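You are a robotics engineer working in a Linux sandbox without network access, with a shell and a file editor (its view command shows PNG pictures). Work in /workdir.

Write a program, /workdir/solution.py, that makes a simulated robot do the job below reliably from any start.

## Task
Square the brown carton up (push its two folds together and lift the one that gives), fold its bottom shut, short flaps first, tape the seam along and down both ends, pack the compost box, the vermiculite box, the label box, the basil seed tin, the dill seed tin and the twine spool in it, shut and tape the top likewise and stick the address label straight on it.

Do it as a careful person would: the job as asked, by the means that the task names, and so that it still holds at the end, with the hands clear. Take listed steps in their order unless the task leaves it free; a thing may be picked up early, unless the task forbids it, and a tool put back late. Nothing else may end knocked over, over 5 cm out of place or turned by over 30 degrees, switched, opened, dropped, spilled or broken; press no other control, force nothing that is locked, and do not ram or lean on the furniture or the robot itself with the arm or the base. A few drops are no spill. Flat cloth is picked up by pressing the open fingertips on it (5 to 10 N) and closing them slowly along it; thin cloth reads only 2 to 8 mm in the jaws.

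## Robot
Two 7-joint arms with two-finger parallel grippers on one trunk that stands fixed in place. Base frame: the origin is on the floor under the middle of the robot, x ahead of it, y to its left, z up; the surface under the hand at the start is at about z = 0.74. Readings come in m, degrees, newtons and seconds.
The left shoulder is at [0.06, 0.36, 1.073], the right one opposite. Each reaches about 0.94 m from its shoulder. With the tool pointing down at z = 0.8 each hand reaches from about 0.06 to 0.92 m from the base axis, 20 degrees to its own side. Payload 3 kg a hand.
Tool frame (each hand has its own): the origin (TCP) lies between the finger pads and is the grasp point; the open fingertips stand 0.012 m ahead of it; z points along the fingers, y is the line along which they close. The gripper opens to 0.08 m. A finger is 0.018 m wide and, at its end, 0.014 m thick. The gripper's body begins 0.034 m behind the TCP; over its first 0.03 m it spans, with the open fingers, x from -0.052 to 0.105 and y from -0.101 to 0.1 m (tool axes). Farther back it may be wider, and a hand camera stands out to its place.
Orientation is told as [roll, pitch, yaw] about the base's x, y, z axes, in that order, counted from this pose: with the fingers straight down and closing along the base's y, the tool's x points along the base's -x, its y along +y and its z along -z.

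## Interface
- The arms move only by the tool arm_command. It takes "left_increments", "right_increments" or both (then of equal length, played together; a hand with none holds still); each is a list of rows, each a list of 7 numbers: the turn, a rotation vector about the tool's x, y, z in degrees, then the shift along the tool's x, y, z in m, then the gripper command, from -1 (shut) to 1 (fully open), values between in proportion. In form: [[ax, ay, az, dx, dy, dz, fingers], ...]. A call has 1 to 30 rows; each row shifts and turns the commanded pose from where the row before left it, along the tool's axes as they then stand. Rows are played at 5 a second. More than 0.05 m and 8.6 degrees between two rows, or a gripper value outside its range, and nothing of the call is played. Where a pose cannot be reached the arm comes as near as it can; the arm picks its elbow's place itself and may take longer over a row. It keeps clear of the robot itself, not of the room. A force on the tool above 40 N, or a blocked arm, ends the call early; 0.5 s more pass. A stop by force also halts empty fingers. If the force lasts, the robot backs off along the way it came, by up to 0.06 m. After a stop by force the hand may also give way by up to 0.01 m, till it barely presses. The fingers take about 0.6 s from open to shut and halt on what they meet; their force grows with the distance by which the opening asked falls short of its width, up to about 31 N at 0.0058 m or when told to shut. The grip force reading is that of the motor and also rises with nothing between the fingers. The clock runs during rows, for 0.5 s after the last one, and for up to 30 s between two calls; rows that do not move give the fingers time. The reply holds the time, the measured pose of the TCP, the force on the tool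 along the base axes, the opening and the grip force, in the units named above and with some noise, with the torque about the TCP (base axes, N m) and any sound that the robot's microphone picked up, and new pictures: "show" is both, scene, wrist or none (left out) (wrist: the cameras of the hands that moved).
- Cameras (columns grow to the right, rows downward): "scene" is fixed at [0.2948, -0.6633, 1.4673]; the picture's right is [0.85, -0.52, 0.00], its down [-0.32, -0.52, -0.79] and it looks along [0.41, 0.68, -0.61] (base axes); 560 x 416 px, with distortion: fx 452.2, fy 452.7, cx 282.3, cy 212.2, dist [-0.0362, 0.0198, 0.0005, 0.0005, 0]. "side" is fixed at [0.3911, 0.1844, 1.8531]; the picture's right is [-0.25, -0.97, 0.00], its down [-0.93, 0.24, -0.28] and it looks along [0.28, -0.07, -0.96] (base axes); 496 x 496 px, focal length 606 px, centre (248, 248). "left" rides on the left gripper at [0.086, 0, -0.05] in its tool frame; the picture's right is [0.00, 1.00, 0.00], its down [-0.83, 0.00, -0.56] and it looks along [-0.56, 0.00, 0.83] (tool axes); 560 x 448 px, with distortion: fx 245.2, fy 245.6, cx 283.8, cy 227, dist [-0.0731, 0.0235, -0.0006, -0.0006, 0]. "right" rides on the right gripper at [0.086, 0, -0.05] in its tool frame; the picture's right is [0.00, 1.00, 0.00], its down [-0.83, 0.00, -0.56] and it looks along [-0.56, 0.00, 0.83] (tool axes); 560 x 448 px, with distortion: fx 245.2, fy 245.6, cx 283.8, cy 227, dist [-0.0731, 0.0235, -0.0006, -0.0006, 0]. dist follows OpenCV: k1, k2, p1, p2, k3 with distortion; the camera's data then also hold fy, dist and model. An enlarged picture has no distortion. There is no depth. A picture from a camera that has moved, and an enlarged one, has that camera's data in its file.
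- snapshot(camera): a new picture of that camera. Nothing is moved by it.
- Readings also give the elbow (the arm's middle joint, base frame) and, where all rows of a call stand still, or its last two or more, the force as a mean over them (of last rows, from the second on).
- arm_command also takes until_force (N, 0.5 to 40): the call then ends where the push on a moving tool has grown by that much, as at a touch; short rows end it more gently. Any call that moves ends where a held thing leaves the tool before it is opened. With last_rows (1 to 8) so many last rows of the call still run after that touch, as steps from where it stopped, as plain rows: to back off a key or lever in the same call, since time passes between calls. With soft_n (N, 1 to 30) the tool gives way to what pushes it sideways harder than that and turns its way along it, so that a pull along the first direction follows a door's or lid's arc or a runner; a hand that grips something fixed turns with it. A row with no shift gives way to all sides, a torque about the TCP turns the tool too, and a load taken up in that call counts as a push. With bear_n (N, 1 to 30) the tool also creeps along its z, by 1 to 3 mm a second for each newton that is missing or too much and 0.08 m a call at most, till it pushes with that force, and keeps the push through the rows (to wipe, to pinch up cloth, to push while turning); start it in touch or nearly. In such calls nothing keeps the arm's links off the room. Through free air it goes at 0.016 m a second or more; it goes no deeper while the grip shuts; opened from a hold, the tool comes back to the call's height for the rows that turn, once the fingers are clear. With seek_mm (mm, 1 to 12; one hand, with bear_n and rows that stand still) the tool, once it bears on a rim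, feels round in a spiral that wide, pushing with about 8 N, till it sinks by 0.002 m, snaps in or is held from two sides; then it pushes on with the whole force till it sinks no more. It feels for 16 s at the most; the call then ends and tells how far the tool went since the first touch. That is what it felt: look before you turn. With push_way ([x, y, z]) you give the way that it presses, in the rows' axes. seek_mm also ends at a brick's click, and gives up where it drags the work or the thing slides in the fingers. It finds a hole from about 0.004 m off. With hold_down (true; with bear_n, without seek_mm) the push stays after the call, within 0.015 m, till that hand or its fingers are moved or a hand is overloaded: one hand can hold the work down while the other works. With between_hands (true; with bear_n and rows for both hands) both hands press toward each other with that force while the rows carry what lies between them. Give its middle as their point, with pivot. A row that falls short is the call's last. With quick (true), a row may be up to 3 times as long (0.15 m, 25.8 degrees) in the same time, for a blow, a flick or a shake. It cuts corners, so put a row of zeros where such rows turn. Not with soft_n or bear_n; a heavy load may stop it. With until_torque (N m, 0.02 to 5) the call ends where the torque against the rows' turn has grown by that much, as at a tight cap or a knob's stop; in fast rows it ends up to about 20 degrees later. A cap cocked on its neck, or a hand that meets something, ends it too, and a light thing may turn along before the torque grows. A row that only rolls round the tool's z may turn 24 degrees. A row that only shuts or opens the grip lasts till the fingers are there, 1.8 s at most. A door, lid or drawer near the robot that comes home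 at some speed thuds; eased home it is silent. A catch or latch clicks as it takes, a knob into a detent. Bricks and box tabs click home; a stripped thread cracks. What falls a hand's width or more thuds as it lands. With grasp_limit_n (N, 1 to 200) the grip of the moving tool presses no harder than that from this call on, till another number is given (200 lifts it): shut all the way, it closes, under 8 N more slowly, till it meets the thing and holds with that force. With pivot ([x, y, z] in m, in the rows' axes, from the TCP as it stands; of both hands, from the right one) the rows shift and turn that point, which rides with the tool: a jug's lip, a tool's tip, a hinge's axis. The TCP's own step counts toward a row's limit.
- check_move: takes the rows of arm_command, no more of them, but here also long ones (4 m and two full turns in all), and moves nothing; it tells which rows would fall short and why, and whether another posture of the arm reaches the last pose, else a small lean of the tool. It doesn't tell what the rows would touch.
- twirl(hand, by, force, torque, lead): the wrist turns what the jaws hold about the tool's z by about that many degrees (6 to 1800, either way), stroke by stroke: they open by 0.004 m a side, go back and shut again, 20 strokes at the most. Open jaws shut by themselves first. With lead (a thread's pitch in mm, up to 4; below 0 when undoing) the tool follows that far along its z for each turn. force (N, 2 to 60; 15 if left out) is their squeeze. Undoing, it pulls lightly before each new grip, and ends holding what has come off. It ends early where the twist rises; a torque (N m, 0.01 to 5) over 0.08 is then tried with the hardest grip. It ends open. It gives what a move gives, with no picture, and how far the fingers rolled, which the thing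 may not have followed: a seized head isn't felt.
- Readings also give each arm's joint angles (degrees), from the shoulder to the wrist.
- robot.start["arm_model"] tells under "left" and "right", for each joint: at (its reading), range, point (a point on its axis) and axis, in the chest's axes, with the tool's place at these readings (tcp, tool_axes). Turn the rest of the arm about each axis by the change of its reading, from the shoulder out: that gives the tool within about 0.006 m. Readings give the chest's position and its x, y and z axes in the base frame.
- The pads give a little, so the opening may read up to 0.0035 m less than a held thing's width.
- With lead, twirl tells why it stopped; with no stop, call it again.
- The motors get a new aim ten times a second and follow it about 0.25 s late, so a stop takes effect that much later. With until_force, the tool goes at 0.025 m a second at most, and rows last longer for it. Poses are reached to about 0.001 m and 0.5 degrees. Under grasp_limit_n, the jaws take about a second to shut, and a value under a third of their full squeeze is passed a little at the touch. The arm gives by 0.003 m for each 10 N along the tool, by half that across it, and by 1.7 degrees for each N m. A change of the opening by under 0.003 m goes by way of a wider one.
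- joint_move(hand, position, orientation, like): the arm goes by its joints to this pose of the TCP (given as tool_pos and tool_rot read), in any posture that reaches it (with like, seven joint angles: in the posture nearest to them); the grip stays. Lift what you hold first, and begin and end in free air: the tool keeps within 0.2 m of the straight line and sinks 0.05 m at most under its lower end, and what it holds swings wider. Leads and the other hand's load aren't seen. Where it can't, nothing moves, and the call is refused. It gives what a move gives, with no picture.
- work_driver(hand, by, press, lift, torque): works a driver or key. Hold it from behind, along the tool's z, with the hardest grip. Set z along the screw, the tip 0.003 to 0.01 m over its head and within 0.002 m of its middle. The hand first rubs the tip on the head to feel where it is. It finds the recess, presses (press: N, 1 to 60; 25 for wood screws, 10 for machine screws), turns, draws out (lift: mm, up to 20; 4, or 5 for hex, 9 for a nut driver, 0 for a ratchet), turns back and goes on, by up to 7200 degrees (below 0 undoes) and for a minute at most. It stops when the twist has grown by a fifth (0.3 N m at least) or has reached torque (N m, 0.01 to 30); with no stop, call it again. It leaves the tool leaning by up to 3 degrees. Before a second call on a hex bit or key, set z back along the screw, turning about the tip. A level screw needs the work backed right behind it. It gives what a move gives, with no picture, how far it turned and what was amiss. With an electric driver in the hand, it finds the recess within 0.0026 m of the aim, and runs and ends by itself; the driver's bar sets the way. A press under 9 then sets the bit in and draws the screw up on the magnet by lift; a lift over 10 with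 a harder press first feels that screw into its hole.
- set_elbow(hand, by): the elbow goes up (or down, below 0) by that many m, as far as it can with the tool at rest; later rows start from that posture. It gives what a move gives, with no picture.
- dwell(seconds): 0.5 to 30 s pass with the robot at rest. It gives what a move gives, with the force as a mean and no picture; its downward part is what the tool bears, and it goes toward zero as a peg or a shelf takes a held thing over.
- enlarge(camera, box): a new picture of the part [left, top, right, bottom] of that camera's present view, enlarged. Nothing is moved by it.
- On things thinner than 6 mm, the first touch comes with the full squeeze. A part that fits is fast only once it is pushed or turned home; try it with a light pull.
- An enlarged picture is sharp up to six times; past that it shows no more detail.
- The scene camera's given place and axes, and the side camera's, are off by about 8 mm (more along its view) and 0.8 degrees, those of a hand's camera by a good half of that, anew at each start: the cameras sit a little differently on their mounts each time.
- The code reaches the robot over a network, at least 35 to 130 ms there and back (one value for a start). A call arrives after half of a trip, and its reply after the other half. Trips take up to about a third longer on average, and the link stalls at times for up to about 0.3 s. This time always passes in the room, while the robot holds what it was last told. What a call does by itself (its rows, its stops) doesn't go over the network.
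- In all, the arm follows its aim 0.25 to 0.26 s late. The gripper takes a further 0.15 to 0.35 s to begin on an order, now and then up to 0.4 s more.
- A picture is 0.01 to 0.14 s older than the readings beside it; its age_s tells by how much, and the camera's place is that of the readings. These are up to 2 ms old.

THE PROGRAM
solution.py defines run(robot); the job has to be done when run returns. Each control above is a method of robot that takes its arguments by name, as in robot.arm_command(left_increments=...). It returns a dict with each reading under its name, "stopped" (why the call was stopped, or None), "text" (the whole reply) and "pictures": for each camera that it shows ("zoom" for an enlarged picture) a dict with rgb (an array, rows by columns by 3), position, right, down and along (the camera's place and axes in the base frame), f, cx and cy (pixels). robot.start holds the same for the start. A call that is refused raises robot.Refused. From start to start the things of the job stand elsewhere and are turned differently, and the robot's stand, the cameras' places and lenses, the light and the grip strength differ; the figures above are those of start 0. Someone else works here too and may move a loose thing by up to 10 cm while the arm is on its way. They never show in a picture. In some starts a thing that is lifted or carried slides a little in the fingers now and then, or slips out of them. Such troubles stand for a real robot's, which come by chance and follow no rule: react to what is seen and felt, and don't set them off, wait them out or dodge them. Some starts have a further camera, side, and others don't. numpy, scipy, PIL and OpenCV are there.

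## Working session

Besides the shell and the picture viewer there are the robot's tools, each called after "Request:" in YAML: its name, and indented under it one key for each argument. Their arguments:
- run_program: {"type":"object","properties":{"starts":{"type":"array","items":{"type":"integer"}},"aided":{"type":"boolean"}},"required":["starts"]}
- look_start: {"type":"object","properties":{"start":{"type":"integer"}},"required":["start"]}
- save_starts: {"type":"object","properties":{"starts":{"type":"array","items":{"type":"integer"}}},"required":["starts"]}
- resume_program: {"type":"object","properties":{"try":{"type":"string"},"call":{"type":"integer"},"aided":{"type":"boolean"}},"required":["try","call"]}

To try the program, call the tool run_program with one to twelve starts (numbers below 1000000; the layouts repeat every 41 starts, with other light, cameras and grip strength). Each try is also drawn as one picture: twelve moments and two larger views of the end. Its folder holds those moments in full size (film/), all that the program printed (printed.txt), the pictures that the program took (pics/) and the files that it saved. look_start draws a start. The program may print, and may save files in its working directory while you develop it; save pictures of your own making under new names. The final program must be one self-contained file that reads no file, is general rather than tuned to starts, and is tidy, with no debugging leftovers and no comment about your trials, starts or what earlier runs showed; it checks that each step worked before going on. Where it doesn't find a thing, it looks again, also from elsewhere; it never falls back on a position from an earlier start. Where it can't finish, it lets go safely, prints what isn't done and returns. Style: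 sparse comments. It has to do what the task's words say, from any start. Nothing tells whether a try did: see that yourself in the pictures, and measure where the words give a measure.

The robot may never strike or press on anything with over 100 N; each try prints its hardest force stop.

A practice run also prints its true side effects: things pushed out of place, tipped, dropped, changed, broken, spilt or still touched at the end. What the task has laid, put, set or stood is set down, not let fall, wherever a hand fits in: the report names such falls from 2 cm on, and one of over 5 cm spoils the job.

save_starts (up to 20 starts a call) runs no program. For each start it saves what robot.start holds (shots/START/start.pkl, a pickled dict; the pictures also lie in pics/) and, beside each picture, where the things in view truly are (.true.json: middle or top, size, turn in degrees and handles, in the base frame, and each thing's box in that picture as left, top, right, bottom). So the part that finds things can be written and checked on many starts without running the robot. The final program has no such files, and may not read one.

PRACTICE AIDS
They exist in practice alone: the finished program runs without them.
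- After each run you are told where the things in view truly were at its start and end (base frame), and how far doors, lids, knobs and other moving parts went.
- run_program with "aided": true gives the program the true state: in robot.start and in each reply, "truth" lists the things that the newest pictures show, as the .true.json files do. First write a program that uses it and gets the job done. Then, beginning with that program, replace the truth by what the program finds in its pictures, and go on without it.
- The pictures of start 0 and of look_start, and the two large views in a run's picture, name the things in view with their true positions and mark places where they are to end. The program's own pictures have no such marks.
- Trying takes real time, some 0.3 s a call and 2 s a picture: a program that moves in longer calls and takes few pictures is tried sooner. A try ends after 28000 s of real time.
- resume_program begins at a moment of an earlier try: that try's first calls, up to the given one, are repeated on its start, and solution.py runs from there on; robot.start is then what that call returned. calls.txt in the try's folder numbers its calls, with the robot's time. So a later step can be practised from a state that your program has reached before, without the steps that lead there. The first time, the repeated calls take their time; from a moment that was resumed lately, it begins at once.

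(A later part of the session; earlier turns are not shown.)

```bash
cd /workdir; cat src/a_geom.py src/b_arm.py
```

```text
"""Squares, folds, tapes, packs and labels the brown carton."""
import itertools
import math
from collections import namedtuple

import cv2
import numpy as np
from scipy.ndimage import map_coordinates
from scipy.spatial import ConvexHull
from scipy.spatial.transform import Rotation

X, Y, Z = np.eye(3)
HANDS = ('left', 'right')
SIDE = {'left': 1, 'right': -1}
OTHER = {'left': 'right', 'right': 'left'}
TABLE = 0.74


class Failed(Exception):
    pass


def vec(*a):
    return np.array(a, float)


def unit(v):
    v = np.asarray(v, float)
    return v / (np.linalg.norm(v, axis=-1, keepdims=True) + 1e-12)


def dist(a, b=0):
    return float(np.linalg.norm(np.asarray(a) - b))


def cos(a):
    return math.cos(math.radians(a))


def sin(a):
    return math.sin(math.radians(a))


def heading(a):
    return vec(cos(a), sin(a), 0)


def bearing(v):
    return math.degrees(math.atan2(v[1], v[0]))


def wrap(a, period=360):
    return (a + period / 2) % period - period / 2


def level(p, z):
    return vec(p[0], p[1], z)


def turn(axis, a):
    return Rotation.from_rotvec(unit(axis) * math.radians(a)).as_matrix()


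def angle_about(a, b, axis):
    return np.degrees(np.arctan2((np.cross(a, b) * axis).sum(-1), (a * b).sum(-1)))


def frame(z, x):
    z = unit(z)
    x = unit(x - z * (x @ z))
    return np.column_stack([x, np.cross(z, x), z])


# ---------------------------------------------------------------- the arms

DOWN = np.diag([-1.0, 1.0, -1.0])
SHOULDER = {h: vec(0.06, 0.36 * SIDE[h], 1.073) for h in HANDS}
JOINT_MIN = vec(-164, -99, -164, 6, -164, -33, -209)
JOINT_MAX = vec(164, 99, 164, 174, 164, 179, 119)
CAMERA = vec(0.086, 0, -0.05)
CAMERA_AXES = vec((0, -0.827, -0.5623), (1, 0, 0), (0, -0.5623, 0.827))
TIP = 0.012
OPEN, SHUT = 0.08, 0.0


def leaning(out, angle):
    """Fingers down, the hand leaning toward out, its camera on that side."""
    return frame(-Z * cos(angle) - out * sin(angle), out)


def inner_tip_at(point, R, gap=None):
    return point - R @ vec(-0.009, 0, TIP), R, gap


def outer_tip_at(point, R, gap=None):
    return point - R @ vec(0.009, 0, TIP), R, gap


def shifted(pose, by):
    return (pose[0] + by, *pose[1:])


def looking(eye, target, right):
    along = unit(target - eye)
    right = unit(right - along * (right @ along))
    u, _, v = np.linalg.svd(np.column_stack([right, np.cross(along, right), along]) @ CAMERA_AXES.T)
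    return eye - u @ v @ CAMERA, u @ v


def postures(hand, p, R):
    """Joint angles that reach a pose, one set for each step of the last joint, with their margins to the limits."""
    m = -SIDE[hand]
    q7 = np.arange(-205, 118, 3.0)
    c, s = np.cos(np.radians(m * q7))[:, None], np.sin(np.radians(m * q7))[:, None]
    x, y, z = R.T
    axis6, offset6 = s * x + c * y, s * y - c * x
    wrist = p - 0.207 * z - 0.088 * offset6 - SHOULDER[hand]
    d, e = np.linalg.norm(wrist, axis=-1), unit(wrist)
    upper, fore = math.hypot(0.316, 0.0825), math.hypot(0.384, 0.0825)
    found = []
    with np.errstate(invalid='ignore'):
        at_wrist = np.arccos((fore ** 2 + d * d - upper ** 2) / (2 * fore * d)) + math.atan(0.0825 / 0.384)
        at_shoulder = np.arccos((upper ** 2 + d * d - fore ** 2) / (2 * upper * d)) + math.atan(0.0825 / 0.316)
        ez, ex = e @ z, (e * offset6).sum(-1)
        for branch in (1, -1):
            bend = (np.arctan2(ex, ez) + branch * np.arccos(np.cos(at_wrist) / np.hypot(ez, ex)))[:, None]
            axis5 = np.cos(bend) * z + np.sin(bend) * offset6
            up = -unit(axis5 - e * (axis5 * e).sum(-1, keepdims=True))
            axis3 = np.cos(at_shoulder)[:, None] * e + np.sin(at_shoulder)[:, None] * up
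            axis4 = np.cross(up, e)
            q1, q2 = np.degrees(np.arctan2(axis3[:, 1], axis3[:, 0])), np.degrees(np.arccos(axis3[:, 2]))
            q3, q6 = angle_about(unit(np.cross(Z, axis3)), axis4, axis3), angle_about(axis5, z, axis6)
            rest = [angle_about(axis3, axis5, axis4), m * angle_about(axis4, axis6, axis5), (q6 + 90) % 360 - 90, q7]
            found += [np.stack([m * q1, q2, m * q3, *rest], -1),
                      np.stack([m * (q1 % 360 - 180), -q2, m * (q3 % 360 - 180), *rest], -1)]
    q = np.vstack(found)
    q = q[~np.isnan(q).any(1)]
    margin = np.minimum(q - JOINT_MIN, JOINT_MAX - q)
    margin[:, 3] = np.minimum(margin[:, 3] * 1.5, q[:, 3] - 35)
    margin = margin.min(1)
    return q[margin > 0], margin[margin > 0]


def natural(hand, p, R):
    """The least twisted posture at a pose, and its margin."""
    q, margin = postures(hand, p, R)
    if not len(q):
        return None, -1
    i = np.argmin((20 / (margin + 2)) ** 2 + (q[:, 2] / 60) ** 2 + (q[:, 4] / 60) ** 2)
    return q[i], margin[i]


def between(poses, step=0.03, sweep=6):
    out = [poses[0][:2]]
    for (p, R, *_), (q, Q, *_) in zip(poses, poses[1:]):
        spin = Rotation.from_matrix(Q @ R.T).as_rotvec()
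        n = max(1, math.ceil(max(dist(p, q) / step, math.degrees(dist(spin)) / sweep) - 1e-6))
        out += [(p + (q - p) * t, Rotation.from_rotvec(spin * t).as_matrix() @ R) for t in np.arange(1, n + 1) / n]
    return out


def route(hand, start, approach, work, wrist=None):
    """A smooth chain of postures through both lists of poses that keeps off the limits during the work."""
    before, cost, history = np.array([start], float), np.zeros(1), []
    for k, (p, R) in enumerate(approach + work):
        q, margin = postures(hand, p, R)
        if not len(q):
            raise Failed(f'the {hand} arm cannot reach there')
        jump = np.abs(q[:, None] - before).max(-1)
        total = cost + (jump / 15) ** 2 + (jump / 25) ** 6
        cost = total.min(1) + (20 / (margin + 2)) ** 2 * (0.3 if k < len(approach) else 3)
        if wrist is not None and k >= len(approach):
            cost += ((q[:, 4] - wrist) / 25) ** 2 + (wrist == 0) * (q[:, 2] / 25) ** 2
        history.append((q, total.argmin(1)))
        before = q
    i, chain = cost.argmin(), []
    for q, back in history[::-1]:
        chain.insert(0, q[i])
        i = back[i]
    return chain


def swing(hand, start, roll, goal):
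    """Poses on a straight way to the goal that wind the last joint the way it can go; also its end angle."""
    (p0, R0), (p, R) = start[:2], goal[:2]
    axis = np.cross(R0[:, 2], R[:, 2])
    tip = math.degrees(math.atan2(dist(axis), R0[:, 2] @ R[:, 2]))
    twist = angle_about(turn(axis, tip) @ R0[:, 0], R[:, 0], R[:, 2])
    posture = natural(hand, p, R)[0]
    if posture is not None:
        twist += 360 * round(((roll - posture[6]) * SIDE[hand] - twist) / 360)
    n = max(1, math.ceil(max(dist(p, p0) / 0.045, math.hypot(twist, tip) / 7.9)))
    way = [(p0 + (p - p0) * t, turn(axis, tip * t) @ R0 @ turn(Z, twist * t)) for t in np.arange(1, n + 1) / n]
    way[0] += tuple(goal[2:])
    return way, roll - twist * SIDE[hand]


class Arms:
    """Moves the hands through poses (place, axes and, if it is to change, the opening) in the base frame."""

    def __init__(self, robot):
        self.robot, self.last = robot, robot.start
        self.mount = {h: np.zeros(9) for h in HANDS}
        self.opening = {h: OPEN for h in HANDS}
        self.aim = {}
        self.heard = ''
        for hand in HANDS:
            self.resync(hand)

    def place(self, hand):
        return vec(*self.last[hand + '_tool_pos']) - self.mount[hand][6:]

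    def axes(self, hand):
        return Rotation.from_euler('xyz', self.last[hand + '_tool_rot'], degrees=True).as_matrix() @ DOWN

    def force(self, hand):
        return vec(*self.last[hand + '_contact_force'])

    def gap(self, hand):
        return self.last[hand + '_finger_gap']

    def joints(self, hand):
        return vec(*self.last[hand + '_joint angles'])

    def resync(self, hand):
        R = self.axes(hand)
        push = R.T @ self.force(hand)
        give = R @ (push * (0.00015, 0.00015, 0.0003)) if dist(push) > 2.5 else 0
        self.aim[hand] = (self.place(hand) - give, R)

    def by(self, hand, *shifts):
        return [shifted(self.aim[hand], s) for s in shifts]

    def rows(self, hand, goal, n):
        p, R = self.aim[hand]
        if len(goal) > 2 and goal[2] is not None:
            self.opening[hand] = goal[2]
        spin = Rotation.from_matrix(R.T @ goal[1]).as_rotvec() / n
        out = []
        for _ in range(n):
            out.append([*np.degrees(spin), *(R.T @ (goal[0] - p) / n), min(1, self.opening[hand] / 0.04 - 1)])
            R = R @ Rotation.from_rotvec(spin).as_matrix()
        self.aim[hand] = goal[:2]
        return [[float(x) for x in row] for row in out]

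    def go(self, ways, step=0.046, sweep=8.1, hold=0, **options):
        """Plays the hands' lists of poses side by side; tells whether an asked-for touch ended it."""
        rows = {h: [] for h in ways}
        for i in range(max(map(len, ways.values()))):
            goals = {h: way[min(i, len(way) - 1)] for h, way in ways.items()}
            n = max(len(between([self.aim[h], goal], step, sweep)) - 1 for h, goal in goals.items())
            for h, goal in goals.items():
                rows[h] += self.rows(h, goal, n)
        for h in ways:
            rows[h] += [[0.0] * 6 + rows[h][-1][6:]] * hold
        self.heard, stopped = '', None
        for i in range(0, max(map(len, rows.values())), 30):
            self.last = self.robot.arm_command(**{h + '_increments': r[i:i + 30] for h, r in rows.items()}, **options)
            self.heard += self.last['text']
            stopped = self.last['stopped']
            if stopped:
                break
        for h in ways:
            if stopped or 'bear_n' in options or dist(self.place(h), self.aim[h][0]) > 0.004 + 0.0004 * dist(self.force(h)):
                self.resync(h)
        if stopped and 'until_force' not in options:
            raise Failed(f'a move was stopped ({stopped})')
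        return bool(stopped)

    def move(self, hand, *poses, **options):
        return self.go({hand: list(poses)}, **options)

    def shift(self, hand, *shifts, **options):
        return self.go({hand: self.by(hand, *shifts)}, **options)

    def grip(self, hand, opening, hold=4):
        self.move(hand, (*self.aim[hand], opening), hold=hold)

    def press(self, hand, pose, force, hold, **options):
        """Goes to the pose while bearing straight down with the force."""
        self.move(hand, pose, hold=hold, bear_n=force, push_way=(self.aim[hand][1].T @ -Z).tolist(), **options)

    def wait(self, seconds):
        self.last = self.robot.dwell(seconds=seconds)

    def arrived(self, hand, pose):
        return (dist(self.place(hand), pose[0]) < 0.008
                and Rotation.from_matrix(self.axes(hand).T @ pose[1]).magnitude() < 0.06)

    def steer(self, hand, way, work=(), wrist=None):
        """Follows the way by short joint moves, ending in a posture that suits the work."""
        approach = [self.aim[hand]] * 5 + between([self.aim[hand]] + way)
        chain = route(hand, self.joints(hand), approach, between(way[-1:] + list(work)), wrist)
        for k, (p, R) in enumerate(approach):
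            if k == len(approach) - 1 or np.abs(chain[k + 1] - self.joints(hand)).max() > 40:
                angles = Rotation.from_matrix(R @ DOWN.T).as_euler('xyz', degrees=True)
                try:
                    self.last = self.robot.joint_move(hand=hand, position=(p + self.mount[hand][6:]).tolist(),
                                                      orientation=angles.tolist(), like=chain[k].tolist())
                except self.robot.Refused:
                    continue
                if self.last['stopped']:
                    break
        self.resync(hand)
        if not self.arrived(hand, way[-1]):
            raise Failed(f'the {hand} arm did not get into its posture')
        self.aim[hand] = way[-1][:2]

    def fly(self, ways, hold=0):
        """Moves through free air, by the joints where the arm does not get there by itself."""
        rows = {}
        for h, way in ways.items():
            rows[h], roll = [self.aim[h]], self.joints(h)[6]
            for goal in way:
                leg, roll = swing(h, rows[h][-1], roll, goal)
                rows[h] += leg
        self.go({h: r[1:] for h, r in rows.items()}, hold=hold)
        for h, way in ways.items():
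            if not self.arrived(h, way[-1]):
                self.steer(h, way[-1:], wrist=0)

    def travel(self, goals, height, hold=0):
        """Flies to the goals, crossing the table at the given height."""
        def aloft(hand, p):
            out = level(p - SHOULDER[hand], 0)
            return p if p[2] >= height else level(SHOULDER[hand] + unit(out) * min(0.64, dist(out)), height)

        ways = {}
        for h, goal in goals.items():
            p, R = self.aim[h]
            ways[h] = [(p + min(0.06, max(0, height - p[2])) * Z, R), (aloft(h, p), R)] if p[2] < height - 0.01 else []
            ways[h] += [(aloft(h, goal[0]), *goal[1:])] + [goal] * (goal[0][2] < height)
        self.fly(ways, hold)

    def untwist(self, hand):
        if np.abs(self.joints(hand)[[2, 4]]).max() > 45:
            self.steer(hand, [self.aim[hand]], [self.aim[hand]] * 3, wrist=0)
```

```bash
cd /workdir; cat src/c_see.py src/d_things.py src/e_plan.py
```

```text
# ---------------------------------------------------------------- seeing

CELL = 0.004
BARE = 0.075


def block(x0, x1, y0, y1, z0, z1):
    return np.array([(x, y, z) for x in (x0, x1) for y in (y0, y1) for z in (z0, z1)])


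def slab(length, width, height):
    return block(-length / 2, length / 2, -width / 2, width / 2, 0, height)


def drum(x, y, r, z0, z1):
    return np.array([(x + r * cos(a), y + r * sin(a), z) for a in range(0, 360, 15) for z in (z0, z1)])


def hull(points):
    return cv2.convexHull(np.ascontiguousarray(points[:, :2], np.float32), returnPoints=False)[:, 0]


def depths(polygon, points):
    inward = unit(np.roll(polygon, -1, 0) - polygon)[:, ::-1] * (-1, 1)
    return points[:, :2] @ inward.T - (polygon * inward).sum(1)


def depth_in(polygon, points):
    """How far the points lie inside a convex counter-clockwise polygon (below zero: outside)."""
    return depths(polygon, points).min(1)


def placed(points, pose):
    c, s = cos(pose[2]), sin(pose[2])
    return points @ vec((c, s, 0), (-s, c, 0), (0, 0, 1)) + (pose[0], pose[1], TABLE)


def ground(points, pose):
    points = placed(points, pose)[:, :2]
    return points[hull(points)]


class Thing:
    """Convex parts on the table; the pose is x, y, yaw and any shape values."""

    def __init__(self, name, colour, parts, period, face=None, veils=(), sided=False):
        self.name, self.colour, self.parts, self.period, self.sided = name, colour, parts, period, sided
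        self.face = face or parts[:1]
        self.veils = list(veils)
        self.pose = None

    def shape(self, pose):
        return self.parts

    def contrast(self, view):
        return view.busy

    def telling(self, views):
        """How well the pictures bear out which end is which."""
        return agreement(self, views)[1]

    def centre(self, height=0.0):
        return vec(self.pose[0], self.pose[1], TABLE + height)

    def axis(self):
        return heading(self.pose[2])

    def bodies(self):
        return self.shape(self.pose) + self.veils

    def footprint(self, pose=None):
        return ground(np.vstack(self.bodies()), self.pose if pose is None else pose)


class View:
    """A hand camera's picture, with colours measured against the bare table.

    The mount holds the camera's own turn and shift errors and the shift of its arm's readings.
    """

    def __init__(self, picture, mount, gap, bare):
        self.eye = vec(*picture['position'])
        self.axes = np.array([picture[k] for k in ('right', 'down', 'along')], float)
        self.focal = vec(picture['f'], picture.get('fy', picture['f']))
        self.middle = vec(picture['cx'], picture['cy'])
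        self.lens = picture.get('dist', [0] * 5)
        self.mount = mount
        log = np.log(cv2.GaussianBlur(picture['rgb'].astype(np.float32), (0, 0), 0.7) + 6)
        tone = np.dstack([log[..., 0] - log[..., 1], log[..., 2] - log[..., 1], log[..., 1]])
        self.clear = np.zeros(tone.shape[:2], np.uint8)
        self.clear[3:-3, 3:-3] = 1
        for side in (1, -1):
            finger = np.vstack([block(-0.013, 0.013, gap / 2 - 0.003, gap / 2 + 0.02, -0.005, 0.015),
                                block(-0.02, 0.02, gap / 2 - 0.003, gap / 2 + 0.045, -0.04, -0.02)])
            outline = self.distort((finger * (1, side, 1) - CAMERA) @ CAMERA_AXES)
            cv2.fillConvexPoly(self.clear, outline[hull(outline)].astype(np.int32), 0)
        values, seen = self.sample(tone, grid(0.22, 0.95, -0.55, 0.55, TABLE, 0.008).reshape(-1, 3))
        values = values[seen]
        if len(values) > 50:
            greenest = np.median(values[values[:, 0] <= np.percentile(values[:, 0], 20)], 0)
            if bare is None or dist(greenest[:2], bare[:2]) < 0.16:
                bare = greenest
                for _ in range(4):
                    alike = np.hypot(*(values - bare)[:, :2].T) < 0.06
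                    bare = np.median(values[alike], 0) if alike.any() else bare
        self.bare = bare
        self.tone = (tone - bare).astype(np.float32)
        self.busy = cv2.morphologyEx(np.hypot(self.tone[..., 0], self.tone[..., 1]), cv2.MORPH_CLOSE, np.ones((3, 3)))
        self.empty = (self.busy < 0.06) & (np.abs(self.tone[..., 2] + 0.2) < 0.5)

    def local(self, points, mount=None):
        m = self.mount if mount is None else mount
        p = (points + m[6:] - self.eye) @ self.axes.T
        return p @ vec((1, m[2], -m[1]), (-m[2], 1, m[0]), (m[1], -m[0], 1)) + m[3:6]

    def distort(self, p):
        x, y = np.clip(p[..., :2] / np.maximum(p[..., 2:], 0.01), -2.5, 2.5).T
        k1, k2, p1, p2, k3 = self.lens
        r2 = x * x + y * y
        gain = 1 + r2 * (k1 + r2 * (k2 + r2 * k3))
        bent = [x * gain + 2 * p1 * x * y + p2 * (r2 + 2 * x * x), y * gain + p1 * (r2 + 2 * y * y) + 2 * p2 * x * y]
        return np.array(bent).T * self.focal + self.middle

    def pixels(self, points, mount=None):
        return self.distort(self.local(points, mount))

    def sample(self, image, points):
        """The image's values where the points show, and which of them are in view."""
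        h, w = self.clear.shape
        at = np.clip(self.pixels(points).round(), 0, (w - 1, h - 1)).astype(int)
        return image[at[..., 1], at[..., 0]], self.clear[at[..., 1], at[..., 0]] > 0

    def likeness(self, colour):
        low, high = vec(*colour).T
        return ((self.tone > low) & (self.tone < high)).all(-1)

    def outline(self, thing, pose):
        """Points on the thing's silhouette, as weights on its corners, with outward pixel normals."""
        parts = thing.shape(pose)
        solids = [placed(p, pose) for p in parts + thing.veils]
        local = [self.local(s) for s in solids]
        flat = [p[:, :2] / np.maximum(p[:, 2:], 0.01) for p in local]
        rings = [hull(f) for f in flat]
        corners = np.vstack(solids[:len(parts)])
        weights, tangents, first = [], [], 0
        for k, part in enumerate(parts):
            for i, j in zip(rings[k], np.roll(rings[k], -1)):
                if min(local[k][i, 2], local[k][j, 2]) < 0.03:
                    continue
                n = int(min(30, 1 + dist(flat[k][i], flat[k][j]) * self.focal[0] / 6))
                share = (np.arange(n) + 0.5) / n
                w = np.zeros((n, len(corners)))
                w[:, first + i], w[:, first + j] = 1 - share, share
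                p = self.local(w @ corners)
                free = np.ones(n, bool)
                for other, ring in enumerate(rings):
                    if other != k:
                        free &= depth_in(flat[other][ring], p[:, :2] / p[:, 2:]) < 0.001
                weights.append(w[free])
                tangents += [unit(solids[k][j] - solids[k][i])] * int(free.sum())
            first += len(part)
        if not tangents:
            return np.zeros((0, len(corners))), np.zeros((0, 2)), np.zeros((0, 2))
        weights = np.vstack(weights)
        at = self.pixels(weights @ corners)
        along = unit(self.pixels(weights @ corners + 0.001 * np.array(tangents)) - at)
        seen = self.sample(self.clear, weights @ corners)[1]
        return weights[seen], at[seen], (along[:, ::-1] * (1, -1))[seen]

    def edges(self, image, at, normal, reach):
        """Offset along each normal to the nearest drop of the image; nan if none, inf if all is bare."""
        t = np.arange(-reach - 4, reach + 3.1, 0.5)
        where = (at[:, None] + normal[:, None] * t[:, None]).T[::-1]
        value = map_coordinates(image, where, order=1, mode='nearest').T
        clear = map_coordinates(self.clear, where, order=0).T > 0
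        window = np.lib.stride_tricks.sliding_window_view(value, 15, axis=1)
        drop = (window[..., 7:9] > BARE).all(-1) & (window[..., 9:] <= BARE).all(-1)
        drop &= np.lib.stride_tricks.sliding_window_view(clear, 15, axis=1).all(-1)
        best = np.where(drop, np.abs(t[8:-6] - 1), 1e3).argmin(1)
        rows = np.arange(len(at))
        w = window[rows, best]
        half = (w[:, 1:9].max(1) + w[:, 11:].mean(1)) / 2
        last = 13 - (w[:, 13::-1] >= half[:, None]).argmax(1)
        part = (w[rows, last] - half) / (w[rows, last] - w[rows, last + 1] + 1e-9)
        offset = t[best + last] + 0.5 * np.clip(part, 0, 1)
        empty = value[:, np.abs(t + 2).argmin()] <= BARE
        return np.where(drop.any(1), offset, np.where(empty, np.inf, np.nan))


def grid(x0, x1, y0, y1, z, step=CELL):
    x, y = np.meshgrid(np.arange(x0, x1, step), np.arange(y0, y1, step))
    return np.dstack([x, y, np.full(x.shape, z)])


def fit(things, views, reaches, mounts=()):
    """Fits the things' poses, and the given camera mounts, to their silhouettes."""
    cuts = np.cumsum([len(t.pose) for t in things] + [9] * len(mounts))[:-1]
    spread = np.concatenate([vec(0.03, 0.03, *[20] * (len(t.pose) - 2)) for t in things]
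                            + [np.repeat((0.006, 0.004, 0.001), 3)] * len(mounts))
    prior = np.concatenate([t.pose for t in things] + [np.zeros(9)] * len(mounts))
    x = np.concatenate([t.pose for t in things] + list(mounts))
    index = np.split(np.arange(len(x)), cuts)
    for reach in reaches:
        rows, misses = [np.zeros((0, len(x)))], [[]]
        for view in views:
            own = [index[len(things) + i] for i, m in enumerate(mounts) if m is view.mount]
            for k, thing in enumerate(things):
                weights, at, normal = view.outline(thing, thing.pose)
                offset = view.edges(thing.contrast(view), at, normal, reach) if len(at) else np.zeros(0)
                ok = np.isfinite(offset)
                slope = np.zeros((ok.sum(), len(x)))
                for i in np.concatenate([index[k]] + own) if ok.any() else ():
                    y = x.copy()
                    y[i] += spread[i] / 100
                    corners = placed(np.vstack(thing.shape(y[index[k]])), y[index[k]])
                    moved = view.pixels(weights[ok] @ corners, y[own[0]] if own else None)
                    slope[:, i] = ((moved - at[ok]) * normal[ok]).sum(1) * 100
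                rows.append(slope)
                misses.append(offset[ok])
        slope, miss = np.vstack(rows), np.concatenate(misses)
        step = np.zeros(len(x))
        for width in (reach, reach / 2, reach / 4, reach / 5):
            weighted = slope.T / (1 + ((miss - slope @ step) / width) ** 2)
            step = np.linalg.solve(weighted @ slope + np.eye(len(x)), weighted @ miss + (prior - x) / spread)
        x = x + step * spread
        for thing, i in zip(things, index):
            thing.pose = x[i]
        for mount, i in zip(mounts, index[len(things):]):
            mount[:] = x[i]


def agreement(thing, views, tolerance=1.5):
    """Share of the telling silhouette points that lie on an edge, and the share of all points."""
    good = telling = total = 0
    for view in views:
        _, at, normal = view.outline(thing, thing.pose)
        if len(at):
            offset = view.edges(thing.contrast(view), at, normal, 8)
            slack = max(tolerance, 0.0015 * view.focal[0] / dist(view.eye, thing.centre()))
            good += (np.abs(offset) < slack).sum()
            telling += (~np.isnan(offset)).sum()
            total += len(at)
    return good / max(telling, 8), good / max(total, 8)


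def candidates(thing, views, table, near, taken):
    """Poses at which the thing's coloured face fits the pictures, best first."""
    x0, x1, y0, y1 = (0.1, 1.1, -0.8, 0.8) if near is None else np.repeat(near[:2], 2) + 0.36 * vec(-1, 1, -1, 1)
    cells = grid(x0, x1, y0, y1, TABLE + thing.face[0][:, 2].max())
    votes, count = np.zeros((2, *cells.shape[:2]), np.float32)
    for view in views:
        alike, seen = view.sample(view.likeness(thing.colour) - 0.3 * view.empty, cells)
        weight = seen / np.maximum(np.linalg.norm(cells - view.eye, axis=-1), 0.2) ** 2
        votes += alike * weight
        count += weight
    heat = votes / (count + 0.2)
    heat[depth_in(table, cells.reshape(-1, 3)).reshape(heat.shape) < -0.03] = -0.1
    pixel = lambda points, x, y: ((points[:, :2] - (x, y)) / CELL).round().astype(np.int32)
    for other in taken:
        cv2.fillConvexPoly(heat, pixel(other.footprint(), x0, y0), -0.1)
    size = int(np.abs(np.vstack(thing.face)[:, :2]).max() * 1.42 / CELL) + 5
    scores = []
    yaws = np.arange(0, max(thing.period, 1), 10)
    for yaw in yaws:
        inside = np.zeros((2 * size + 1,) * 2, np.uint8)
        for face in thing.face:
            cv2.fillConvexPoly(inside, pixel(ground(face, (0, 0, yaw)), -size * CELL, -size * CELL), 1)
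        rim = cv2.dilate(inside, np.ones((9, 9))) - cv2.dilate(inside, np.ones((3, 3)))
        kernel = inside / inside.sum() - 0.8 * rim / rim.sum()
        scores.append(cv2.filter2D(heat, -1, kernel, borderType=cv2.BORDER_CONSTANT))
    best, which = np.max(scores, 0), np.argmax(scores, 0)
    if near is not None:
        best[np.linalg.norm(cells[..., :2] - near[:2], axis=-1) > 0.2] = 0
    for _ in range(3):
        i, j = np.unravel_index(best.argmax(), best.shape)
        if best[i, j] < 0.12:
            return
        yield vec(*cells[i, j, :2], yaws[which[i, j]])
        cv2.circle(best, (int(j), int(i)), 8, 0, -1)


def follow(thing, views):
    """Refits a thing that is expected to be about where it was."""
    before = thing.pose
    fit([thing], views, (14, 10, 6, 4, 3))
    sure, share = agreement(thing, views)
    if sure > 0.7 and share > 0.25:
        return True
    thing.pose = before
    return False


def find(thing, views, table, near=None, taken=(), tolerance=1.5):
    before = thing.pose
    for pose in candidates(thing, views, table, near, taken):
        tried = []
        for flip in (0, 180) if thing.sided else (0,):
            thing.pose = pose + (0, 0, flip)
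            if before is not None and not thing.sided and thing.period:
                thing.pose = vec(*pose[:2], before[2] + wrap(pose[2] - before[2], thing.period), *before[3:])
            fit([thing], views, (14, 10, 6, 4))
            tried.append((thing.telling(views) if thing.sided else 0, thing.pose))
        thing.pose = max(tried, key=lambda t: t[0])[1]
        sure, share = agreement(thing, views, tolerance)
        if sure > 0.7 and share > 0.3:
            return True
    thing.pose = before
    return False


def bare_cells(views):
    """Points of the table that the pictures show bare."""
    cells = grid(0.1, 1.15, -0.85, 0.85, TABLE, 0.008)
    votes = 0
    for view in views:
        bare, seen = view.sample(view.empty, cells)
        votes = votes + (bare & seen)
    bare = cv2.morphologyEx((votes > 0).astype(np.uint8), cv2.MORPH_OPEN, np.ones((3, 3)))
    _, labels, stats, _ = cv2.connectedComponentsWithStats(bare)
    if len(stats) < 2:
        raise Failed('the table is not in sight')
    return cells[labels == 1 + stats[1:, cv2.CC_STAT_AREA].argmax()]


# ---------------------------------------------------------------- the things of the job

# Colours: ranges of log(red/green), log(blue/green) and log(green) over the table's.
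BROWN = ((0.17, 0.55), (-0.32, 0.03), (-1.2, 0.4))
YELLOW = ((0.1, 0.42), (-1.2, -0.28), (-0.6, 0.8))
WHITE = ((0.0, 0.24), (0.07, 0.33), (0.2, 1.2))
GREEN = ((-0.9, -0.1), (-0.5, 0.05), (-0.9, 0.5))
BLUE = ((-0.7, 0.03), (0.3, 1.3), (-0.9, 0.4))
RED = ((0.6, 1.8), (-0.08, 0.4), (-1.5, 0.2))
CREAM = ((0.06, 0.22), (-0.01, 0.14), (-0.3, 0.6))


class Good(Thing):
    """The slot is its place in the carton; the hold is how far off its middle, how slanted and how deep it is gripped."""

    def __init__(self, name, colour, size, slot, hold, round_=False):
        parts = [drum(0, 0, size[0] / 2, 0, size[2]) if round_ else slab(*size)]
        super().__init__(name, colour, parts, 0 if round_ else 180)
        self.size, self.slot, self.hold = size, slot, hold

    def contrast(self, view):
        return cv2.morphologyEx(view.busy, cv2.MORPH_CLOSE, np.ones((5, 5)))


class Flat(Thing):
    """The flat carton; its x runs from the fold that stays down to the fold that gives."""

    def __init__(self):
        profile = ((-1, 0), (-1, 0.007), (-0.17, 0.0128), (1, 0.0128), (1, 0.0053), (0.17, 0))
        parts = [np.array([(x * length, k * width, z) for x, z in profile for k in (1, -1)])
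                 for length, width in ((0.181, 0.0505), (0.1775, 0.1263))]
        super().__init__('flat carton', BROWN, parts, 180, face=[slab(0.356, 0.252, 0.012)], sided=True)

    def telling(self, views):
        """Darkness where the slits between the upper layer's flaps should be."""
        points = np.array([[(x, k * y, 0.011) for x in np.arange(-0.038, -0.022, 0.001)]
                           for y in np.arange(0.062, 0.12, 0.008) for k in (1, -1)])
        found = [view.sample(view.tone[..., 2], placed(points, self.pose)) for view in views]
        dark = np.concatenate([(np.median(light, 1) - light.min(1))[seen.all(1)] for light, seen in found])
        return dark.sum() / (len(dark) + 3)


class Label(Thing):
    """The label on its feeder; its x runs from the overhanging end to the far one."""

    def __init__(self):
        super().__init__('address label', WHITE, [block(-0.057, 0.057, -0.038, 0.038, 0.075, 0.075)], 180, sided=True)

    def bodies(self):
        return [block(-0.057, 0.088, -0.06, 0.06, 0, 0.076)]

    def telling(self, views):
        """The feeder goes on beyond the label's far end, so no table shows there."""
        points = placed(grid(0.064, 0.08, -0.045, 0.045, 0.07), self.pose)
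        found = [view.sample(view.empty, points) for view in views]
        empty = np.concatenate([bare[seen] for bare, seen in found])
        return -empty.sum() / (len(empty) + 3)

    def contrast(self, view):
        light = cv2.morphologyEx(view.tone[..., 2], cv2.MORPH_CLOSE, np.ones((5, 5)))
        return 0.4 * np.maximum(light, -0.3)


HALF_LENGTH, HALF_WIDTH, HALF_HEIGHT = 0.1085, 0.0785, 0.0545
CARD, FLAP = 0.0035, 0.075
LONG_HINGE, SHORT_HINGE = 0.051, 0.047


class Carton(Thing):
    """The opened carton; after the yaw its pose holds its skew and the angles of the upper flaps (90: shut)."""

    def __init__(self):
        super().__init__('carton', BROWN, None, 180, face=[slab(0.217, 0.157, 0.005)])
        self.middle = HALF_WIDTH

    def expect(self, place, yaw, middle, short=0, long=0):
        self.middle = middle
        self.face = [slab(0.217, 0.25 if middle == HALF_WIDTH else 0.157, 0.005)]
        self.pose = vec(place[0], place[1], yaw, 0, short, short, long, long)

    def shape(self, pose):
        skew = math.tan(math.radians(pose[3]))
        if self.middle == HALF_WIDTH:
            parts = [block(-0.105, 0.105, -0.126, 0.126, 0, 0.157), block(-0.1085, 0.1085, -0.122, 0.122, CARD, 0.1535)]
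            return [p @ vec((1, 0, 0), (0, 1, 0), (sin(pose[3]), 0, cos(pose[3]))) for p in parts]
        rim = self.middle + LONG_HINGE
        parts = [block(-0.1085, 0.1085, -0.0785, 0.0785, max(0, rim - 0.104), rim - 0.002)]
        if self.middle > HALF_WIDTH:
            parts += [block(-0.105, 0.105, -0.0785, 0.0785, 0, 0.08), block(-0.1085, 0.1085, -0.075, 0.075, 0.004, 0.08)]
        for out, angle, reach, span, z in zip((-X, X, -Y, Y), pose[4:], (0.105, 0.105, 0.075, 0.075),
                                              (0.072, 0.072, 0.104, 0.104), rim - vec(0.004, 0.004, 0, 0)):
            axes = vec(cos(angle) * Z - sin(angle) * out, np.cross(Z, out), sin(angle) * Z + cos(angle) * out)
            parts.append(reach * out + z * Z + block(0, FLAP, -span, span, 0, CARD) @ axes)
        return [p @ vec((1, 0, 0), (skew, 1, 0), (0, 0, 1)) for p in parts]


def make_things():
    handle = block(0.1615, 0.292, -0.0452, -0.0228, 0.0155, 0.0425)
    gun = Thing('tape gun', RED, [handle, drum(0.1036, -0.06, 0.055, 0.005, 0.053), drum(0, 0, 0.0117, 0.004, 0.054)],
                360, face=[handle, drum(0.1036, -0.06, 0.036, 0.05, 0.053)],
                veils=[block(0.012, 0.168, -0.06, 0, 0, 0.01),
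                       np.vstack([drum(0.012, -0.02, 0.01, 0.004, 0.054), drum(0.07, -0.08, 0.01, 0.004, 0.054)])])
    easel = [np.array([(x, y, z) for x in (-0.211, 0.211) for y, z in profile]) for profile in
             (((-0.0965, 0), (0.052, 0.265), (0.054, 0.264)), ((-0.0965, 0), (0.098, 0), (0.01, 0.19)))]
    leaflet = Thing('leaflet', CREAM, easel, 180, face=[slab(0.42, 0.19, 0.005)], sided=True)
    goods = [Good('compost box', BROWN, (0.078, 0.052, 0.04), (-0.05, -0.018), (0.022, 25, 0.009)),
             Good('vermiculite box', YELLOW, (0.07, 0.045, 0.036), (0.05, -0.022), (0.02, 32, 0.009)),
             Good('label box', WHITE, (0.098, 0.028, 0.02), (-0.05, 0.031), (0.038, 31, 0.009)),
             Good('basil seed tin', GREEN, (0.045, 0.045, 0.025), (-0.04, -0.018), (0, 0, 0.013), True),
             Good('dill seed tin', BLUE, (0.045, 0.045, 0.025), (0.016, -0.022), (0, 0, 0.013), True),
             Good('twine spool', BROWN, (0.042, 0.042, 0.04), (0.05, 0.025), (0, 0, 0.007), True)]
    return Flat(), gun, Label(), leaflet, goods


# ---------------------------------------------------------------- finding room

# Where both arms work well on the standing carton, and the table space that they need there and for squaring.
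STANDS = [vec(x, y, -55) for x, y in ((0.46, -0.035), (0.43, -0.03), (0.40, -0.02))]
STAND_ZONE = vec((-0.21, -0.19, 0), (0.285, -0.19, 0), (0.285, 0.1, 0), (0.23, 0.16, 0), (-0.21, 0.16, 0))
SQUARE_ZONE = vec(*[(x, k * y, 0) for x, y in ((-0.31, 0.06), (-0.22, 0.128), (0.22, 0.128), (0.3, 0.04)) for k in (1, -1)])

Grasp = namedtuple('Grasp', 'spot bearing pitch width opening')
GUN_GRIP, GUN_PITCH = 0.18, 25
GUN_GRASP = Grasp(vec(GUN_GRIP - TIP * sin(GUN_PITCH), -0.034, 0.032 - TIP * cos(GUN_PITCH)), 180, GUN_PITCH, 0.023, 0.06)


def apart(a, b):
    """The gap between two convex polygons, below zero if they overlap."""
    return -min(depths(a, b).max(0).min(), depths(b, a).max(0).min())


def hand_points(gap):
    fingers = [(x, k * (gap / 2 + y * thick), z) for x in (-0.009, 0, 0.009) for k in (1, -1) for y in (0, 1)
               for z, thick in ((TIP, 0.014), (0, 0.018), (-0.011, 0.022), (-0.022, 0.026))]
    body = [(k * x, y, z) for y in np.linspace(-0.102, 0.102, 15) for k in (1, -1)
            for x, z in ((0.02, -0.034), (0.03, -0.06), (0.03, -0.105))]
    camera = [(x, y, z) for y in (-0.016, 0, 0.016) for x, z in
              ((-0.052, -0.042), (-0.052, -0.078), (0.05, -0.05), (0.075, -0.04), (0.097, -0.048), (0.109, -0.067))]
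    wrist = [(r * cos(a), r * sin(a), z) for a in range(0, 360, 30) for r, z in ((0.06, -0.13), (0.08, -0.19))]
    return np.array(fingers + body + camera + wrist)


def walls(things):
    return [ConvexHull(placed(body, t.pose)).equations for t in things for body in t.bodies()]


def room(pose, obstacles):
    points = pose[0] + hand_points(pose[2]) @ pose[1].T
    gaps = [(points @ planes[:, :3].T + planes[:, 3]).max(1).min() for planes in obstacles]
    return min(gaps + [4 * (points[:, 2].min() - TABLE)])


def hand_pose(place, grasp):
    d = heading(place[2] + grasp.bearing)
    R = frame(-Z * cos(grasp.pitch) + d * sin(grasp.pitch), d)
    return placed(grasp.spot, place) - TIP * R[:, 2], R, grasp.opening


def good_grasps(good, packing):
    """For packing, a box is taken aslant near one end, so that it reaches down to the carton's floor."""
    length, width, height = good.size
    ways = [(b, width) for b in (range(0, 360, 30) if good.period == 0 else (0, 180))]
    if not packing and good.period and length < 0.072:
        ways += [(90, length), (270, length)]
    holds = [good.hold] if packing else [(0, pitch, min(0.02, height - 0.009)) for pitch in (0, 14, 28)]
    return [Grasp((height - depth) * Z - back * heading(b), b, pitch, w, min(OPEN, w + slack))
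            for b, w in ways for back, pitch, depth in holds for slack in (0.022, 0.013)]


def best_grasp(place, grasps, obstacles, hands=HANDS):
    best = (-np.inf, None)
    for grasp in grasps:
        pose = hand_pose(place, grasp)
        free = min(room(pose, obstacles), room(shifted(pose, 0.06 * Z), obstacles))
        for hand in hands if free > 0.004 else ():
            (q, margin), (_, above) = (natural(hand, pose[0] + up * Z, pose[1]) for up in (0, 0.07))
            if min(margin, above) > 6:
                score = (min(margin, above, 24) / 12 + min(free, 0.016) / 0.008 + 20 * (grasp.opening - grasp.width)
                         - grasp.pitch / 50 - abs(q[6] + 60) / 300 - abs(q[4]) / 100
                         - 2 * dist(pose[0][:2], SHOULDER[hand][:2]))
                best = max(best, (score, (hand, grasp)), key=lambda b: b[0])
    return best[1]


def drag_path(start, goal, lag):
    spin = wrap(goal[2] - start[2])
    return [vec(*(start[:2] + (goal[:2] - start[:2]) * t), start[2] + spin * t ** lag) for t in np.linspace(0, 1, 13)]


def plan_work(flat, loose, fixed, table):
    """Picks the places for squaring and for standing the carton that have the fewest things in the way."""
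    loose, fixed = ([t.footprint() for t in things] for things in (loose, fixed))

    def cost(zones):
        gaps = [min(apart(zone, shape) for zone in zones) for shape in fixed + loose]
        return (sum(300 * max(0, 0.015 - gap) for gap in gaps[:len(fixed)])
                + sum(gap < 0.015 for gap in gaps[len(fixed):]))

    stand = min(STANDS, key=lambda s: (STANDS[0][0] - s[0]) * 50 + cost([ground(STAND_ZONE, s)]))
    outline, plans = flat.parts[1], []
    for x, y, yaw, flip, lag in itertools.product((0.42, 0.47, 0.52), (-0.07, -0.02, 0.03), (-60, -75, -90), (0, 180), (0.6, 1, 2)):
        goal = vec(x, y, yaw + flip)
        spin = abs(wrap(goal[2] - flat.pose[2]))
        if spin < 105 and depth_in(table, flat.footprint(goal)).min() > 0:
            path = drag_path(flat.pose, goal, lag)
            zones = [ground(outline, p) for p in path[2::2]] + [ground(SQUARE_ZONE, goal), ground(STAND_ZONE, stand)]
            plans.append((cost(zones) + spin / 200 + dist(goal[:2], stand[:2]) * 3 + abs(lag - 1) / 20, goal, lag, zones))
    if not plans:
        raise Failed('there is no room to square the carton')
    return (stand, *min(plans, key=lambda p: p[0])[1:])
```

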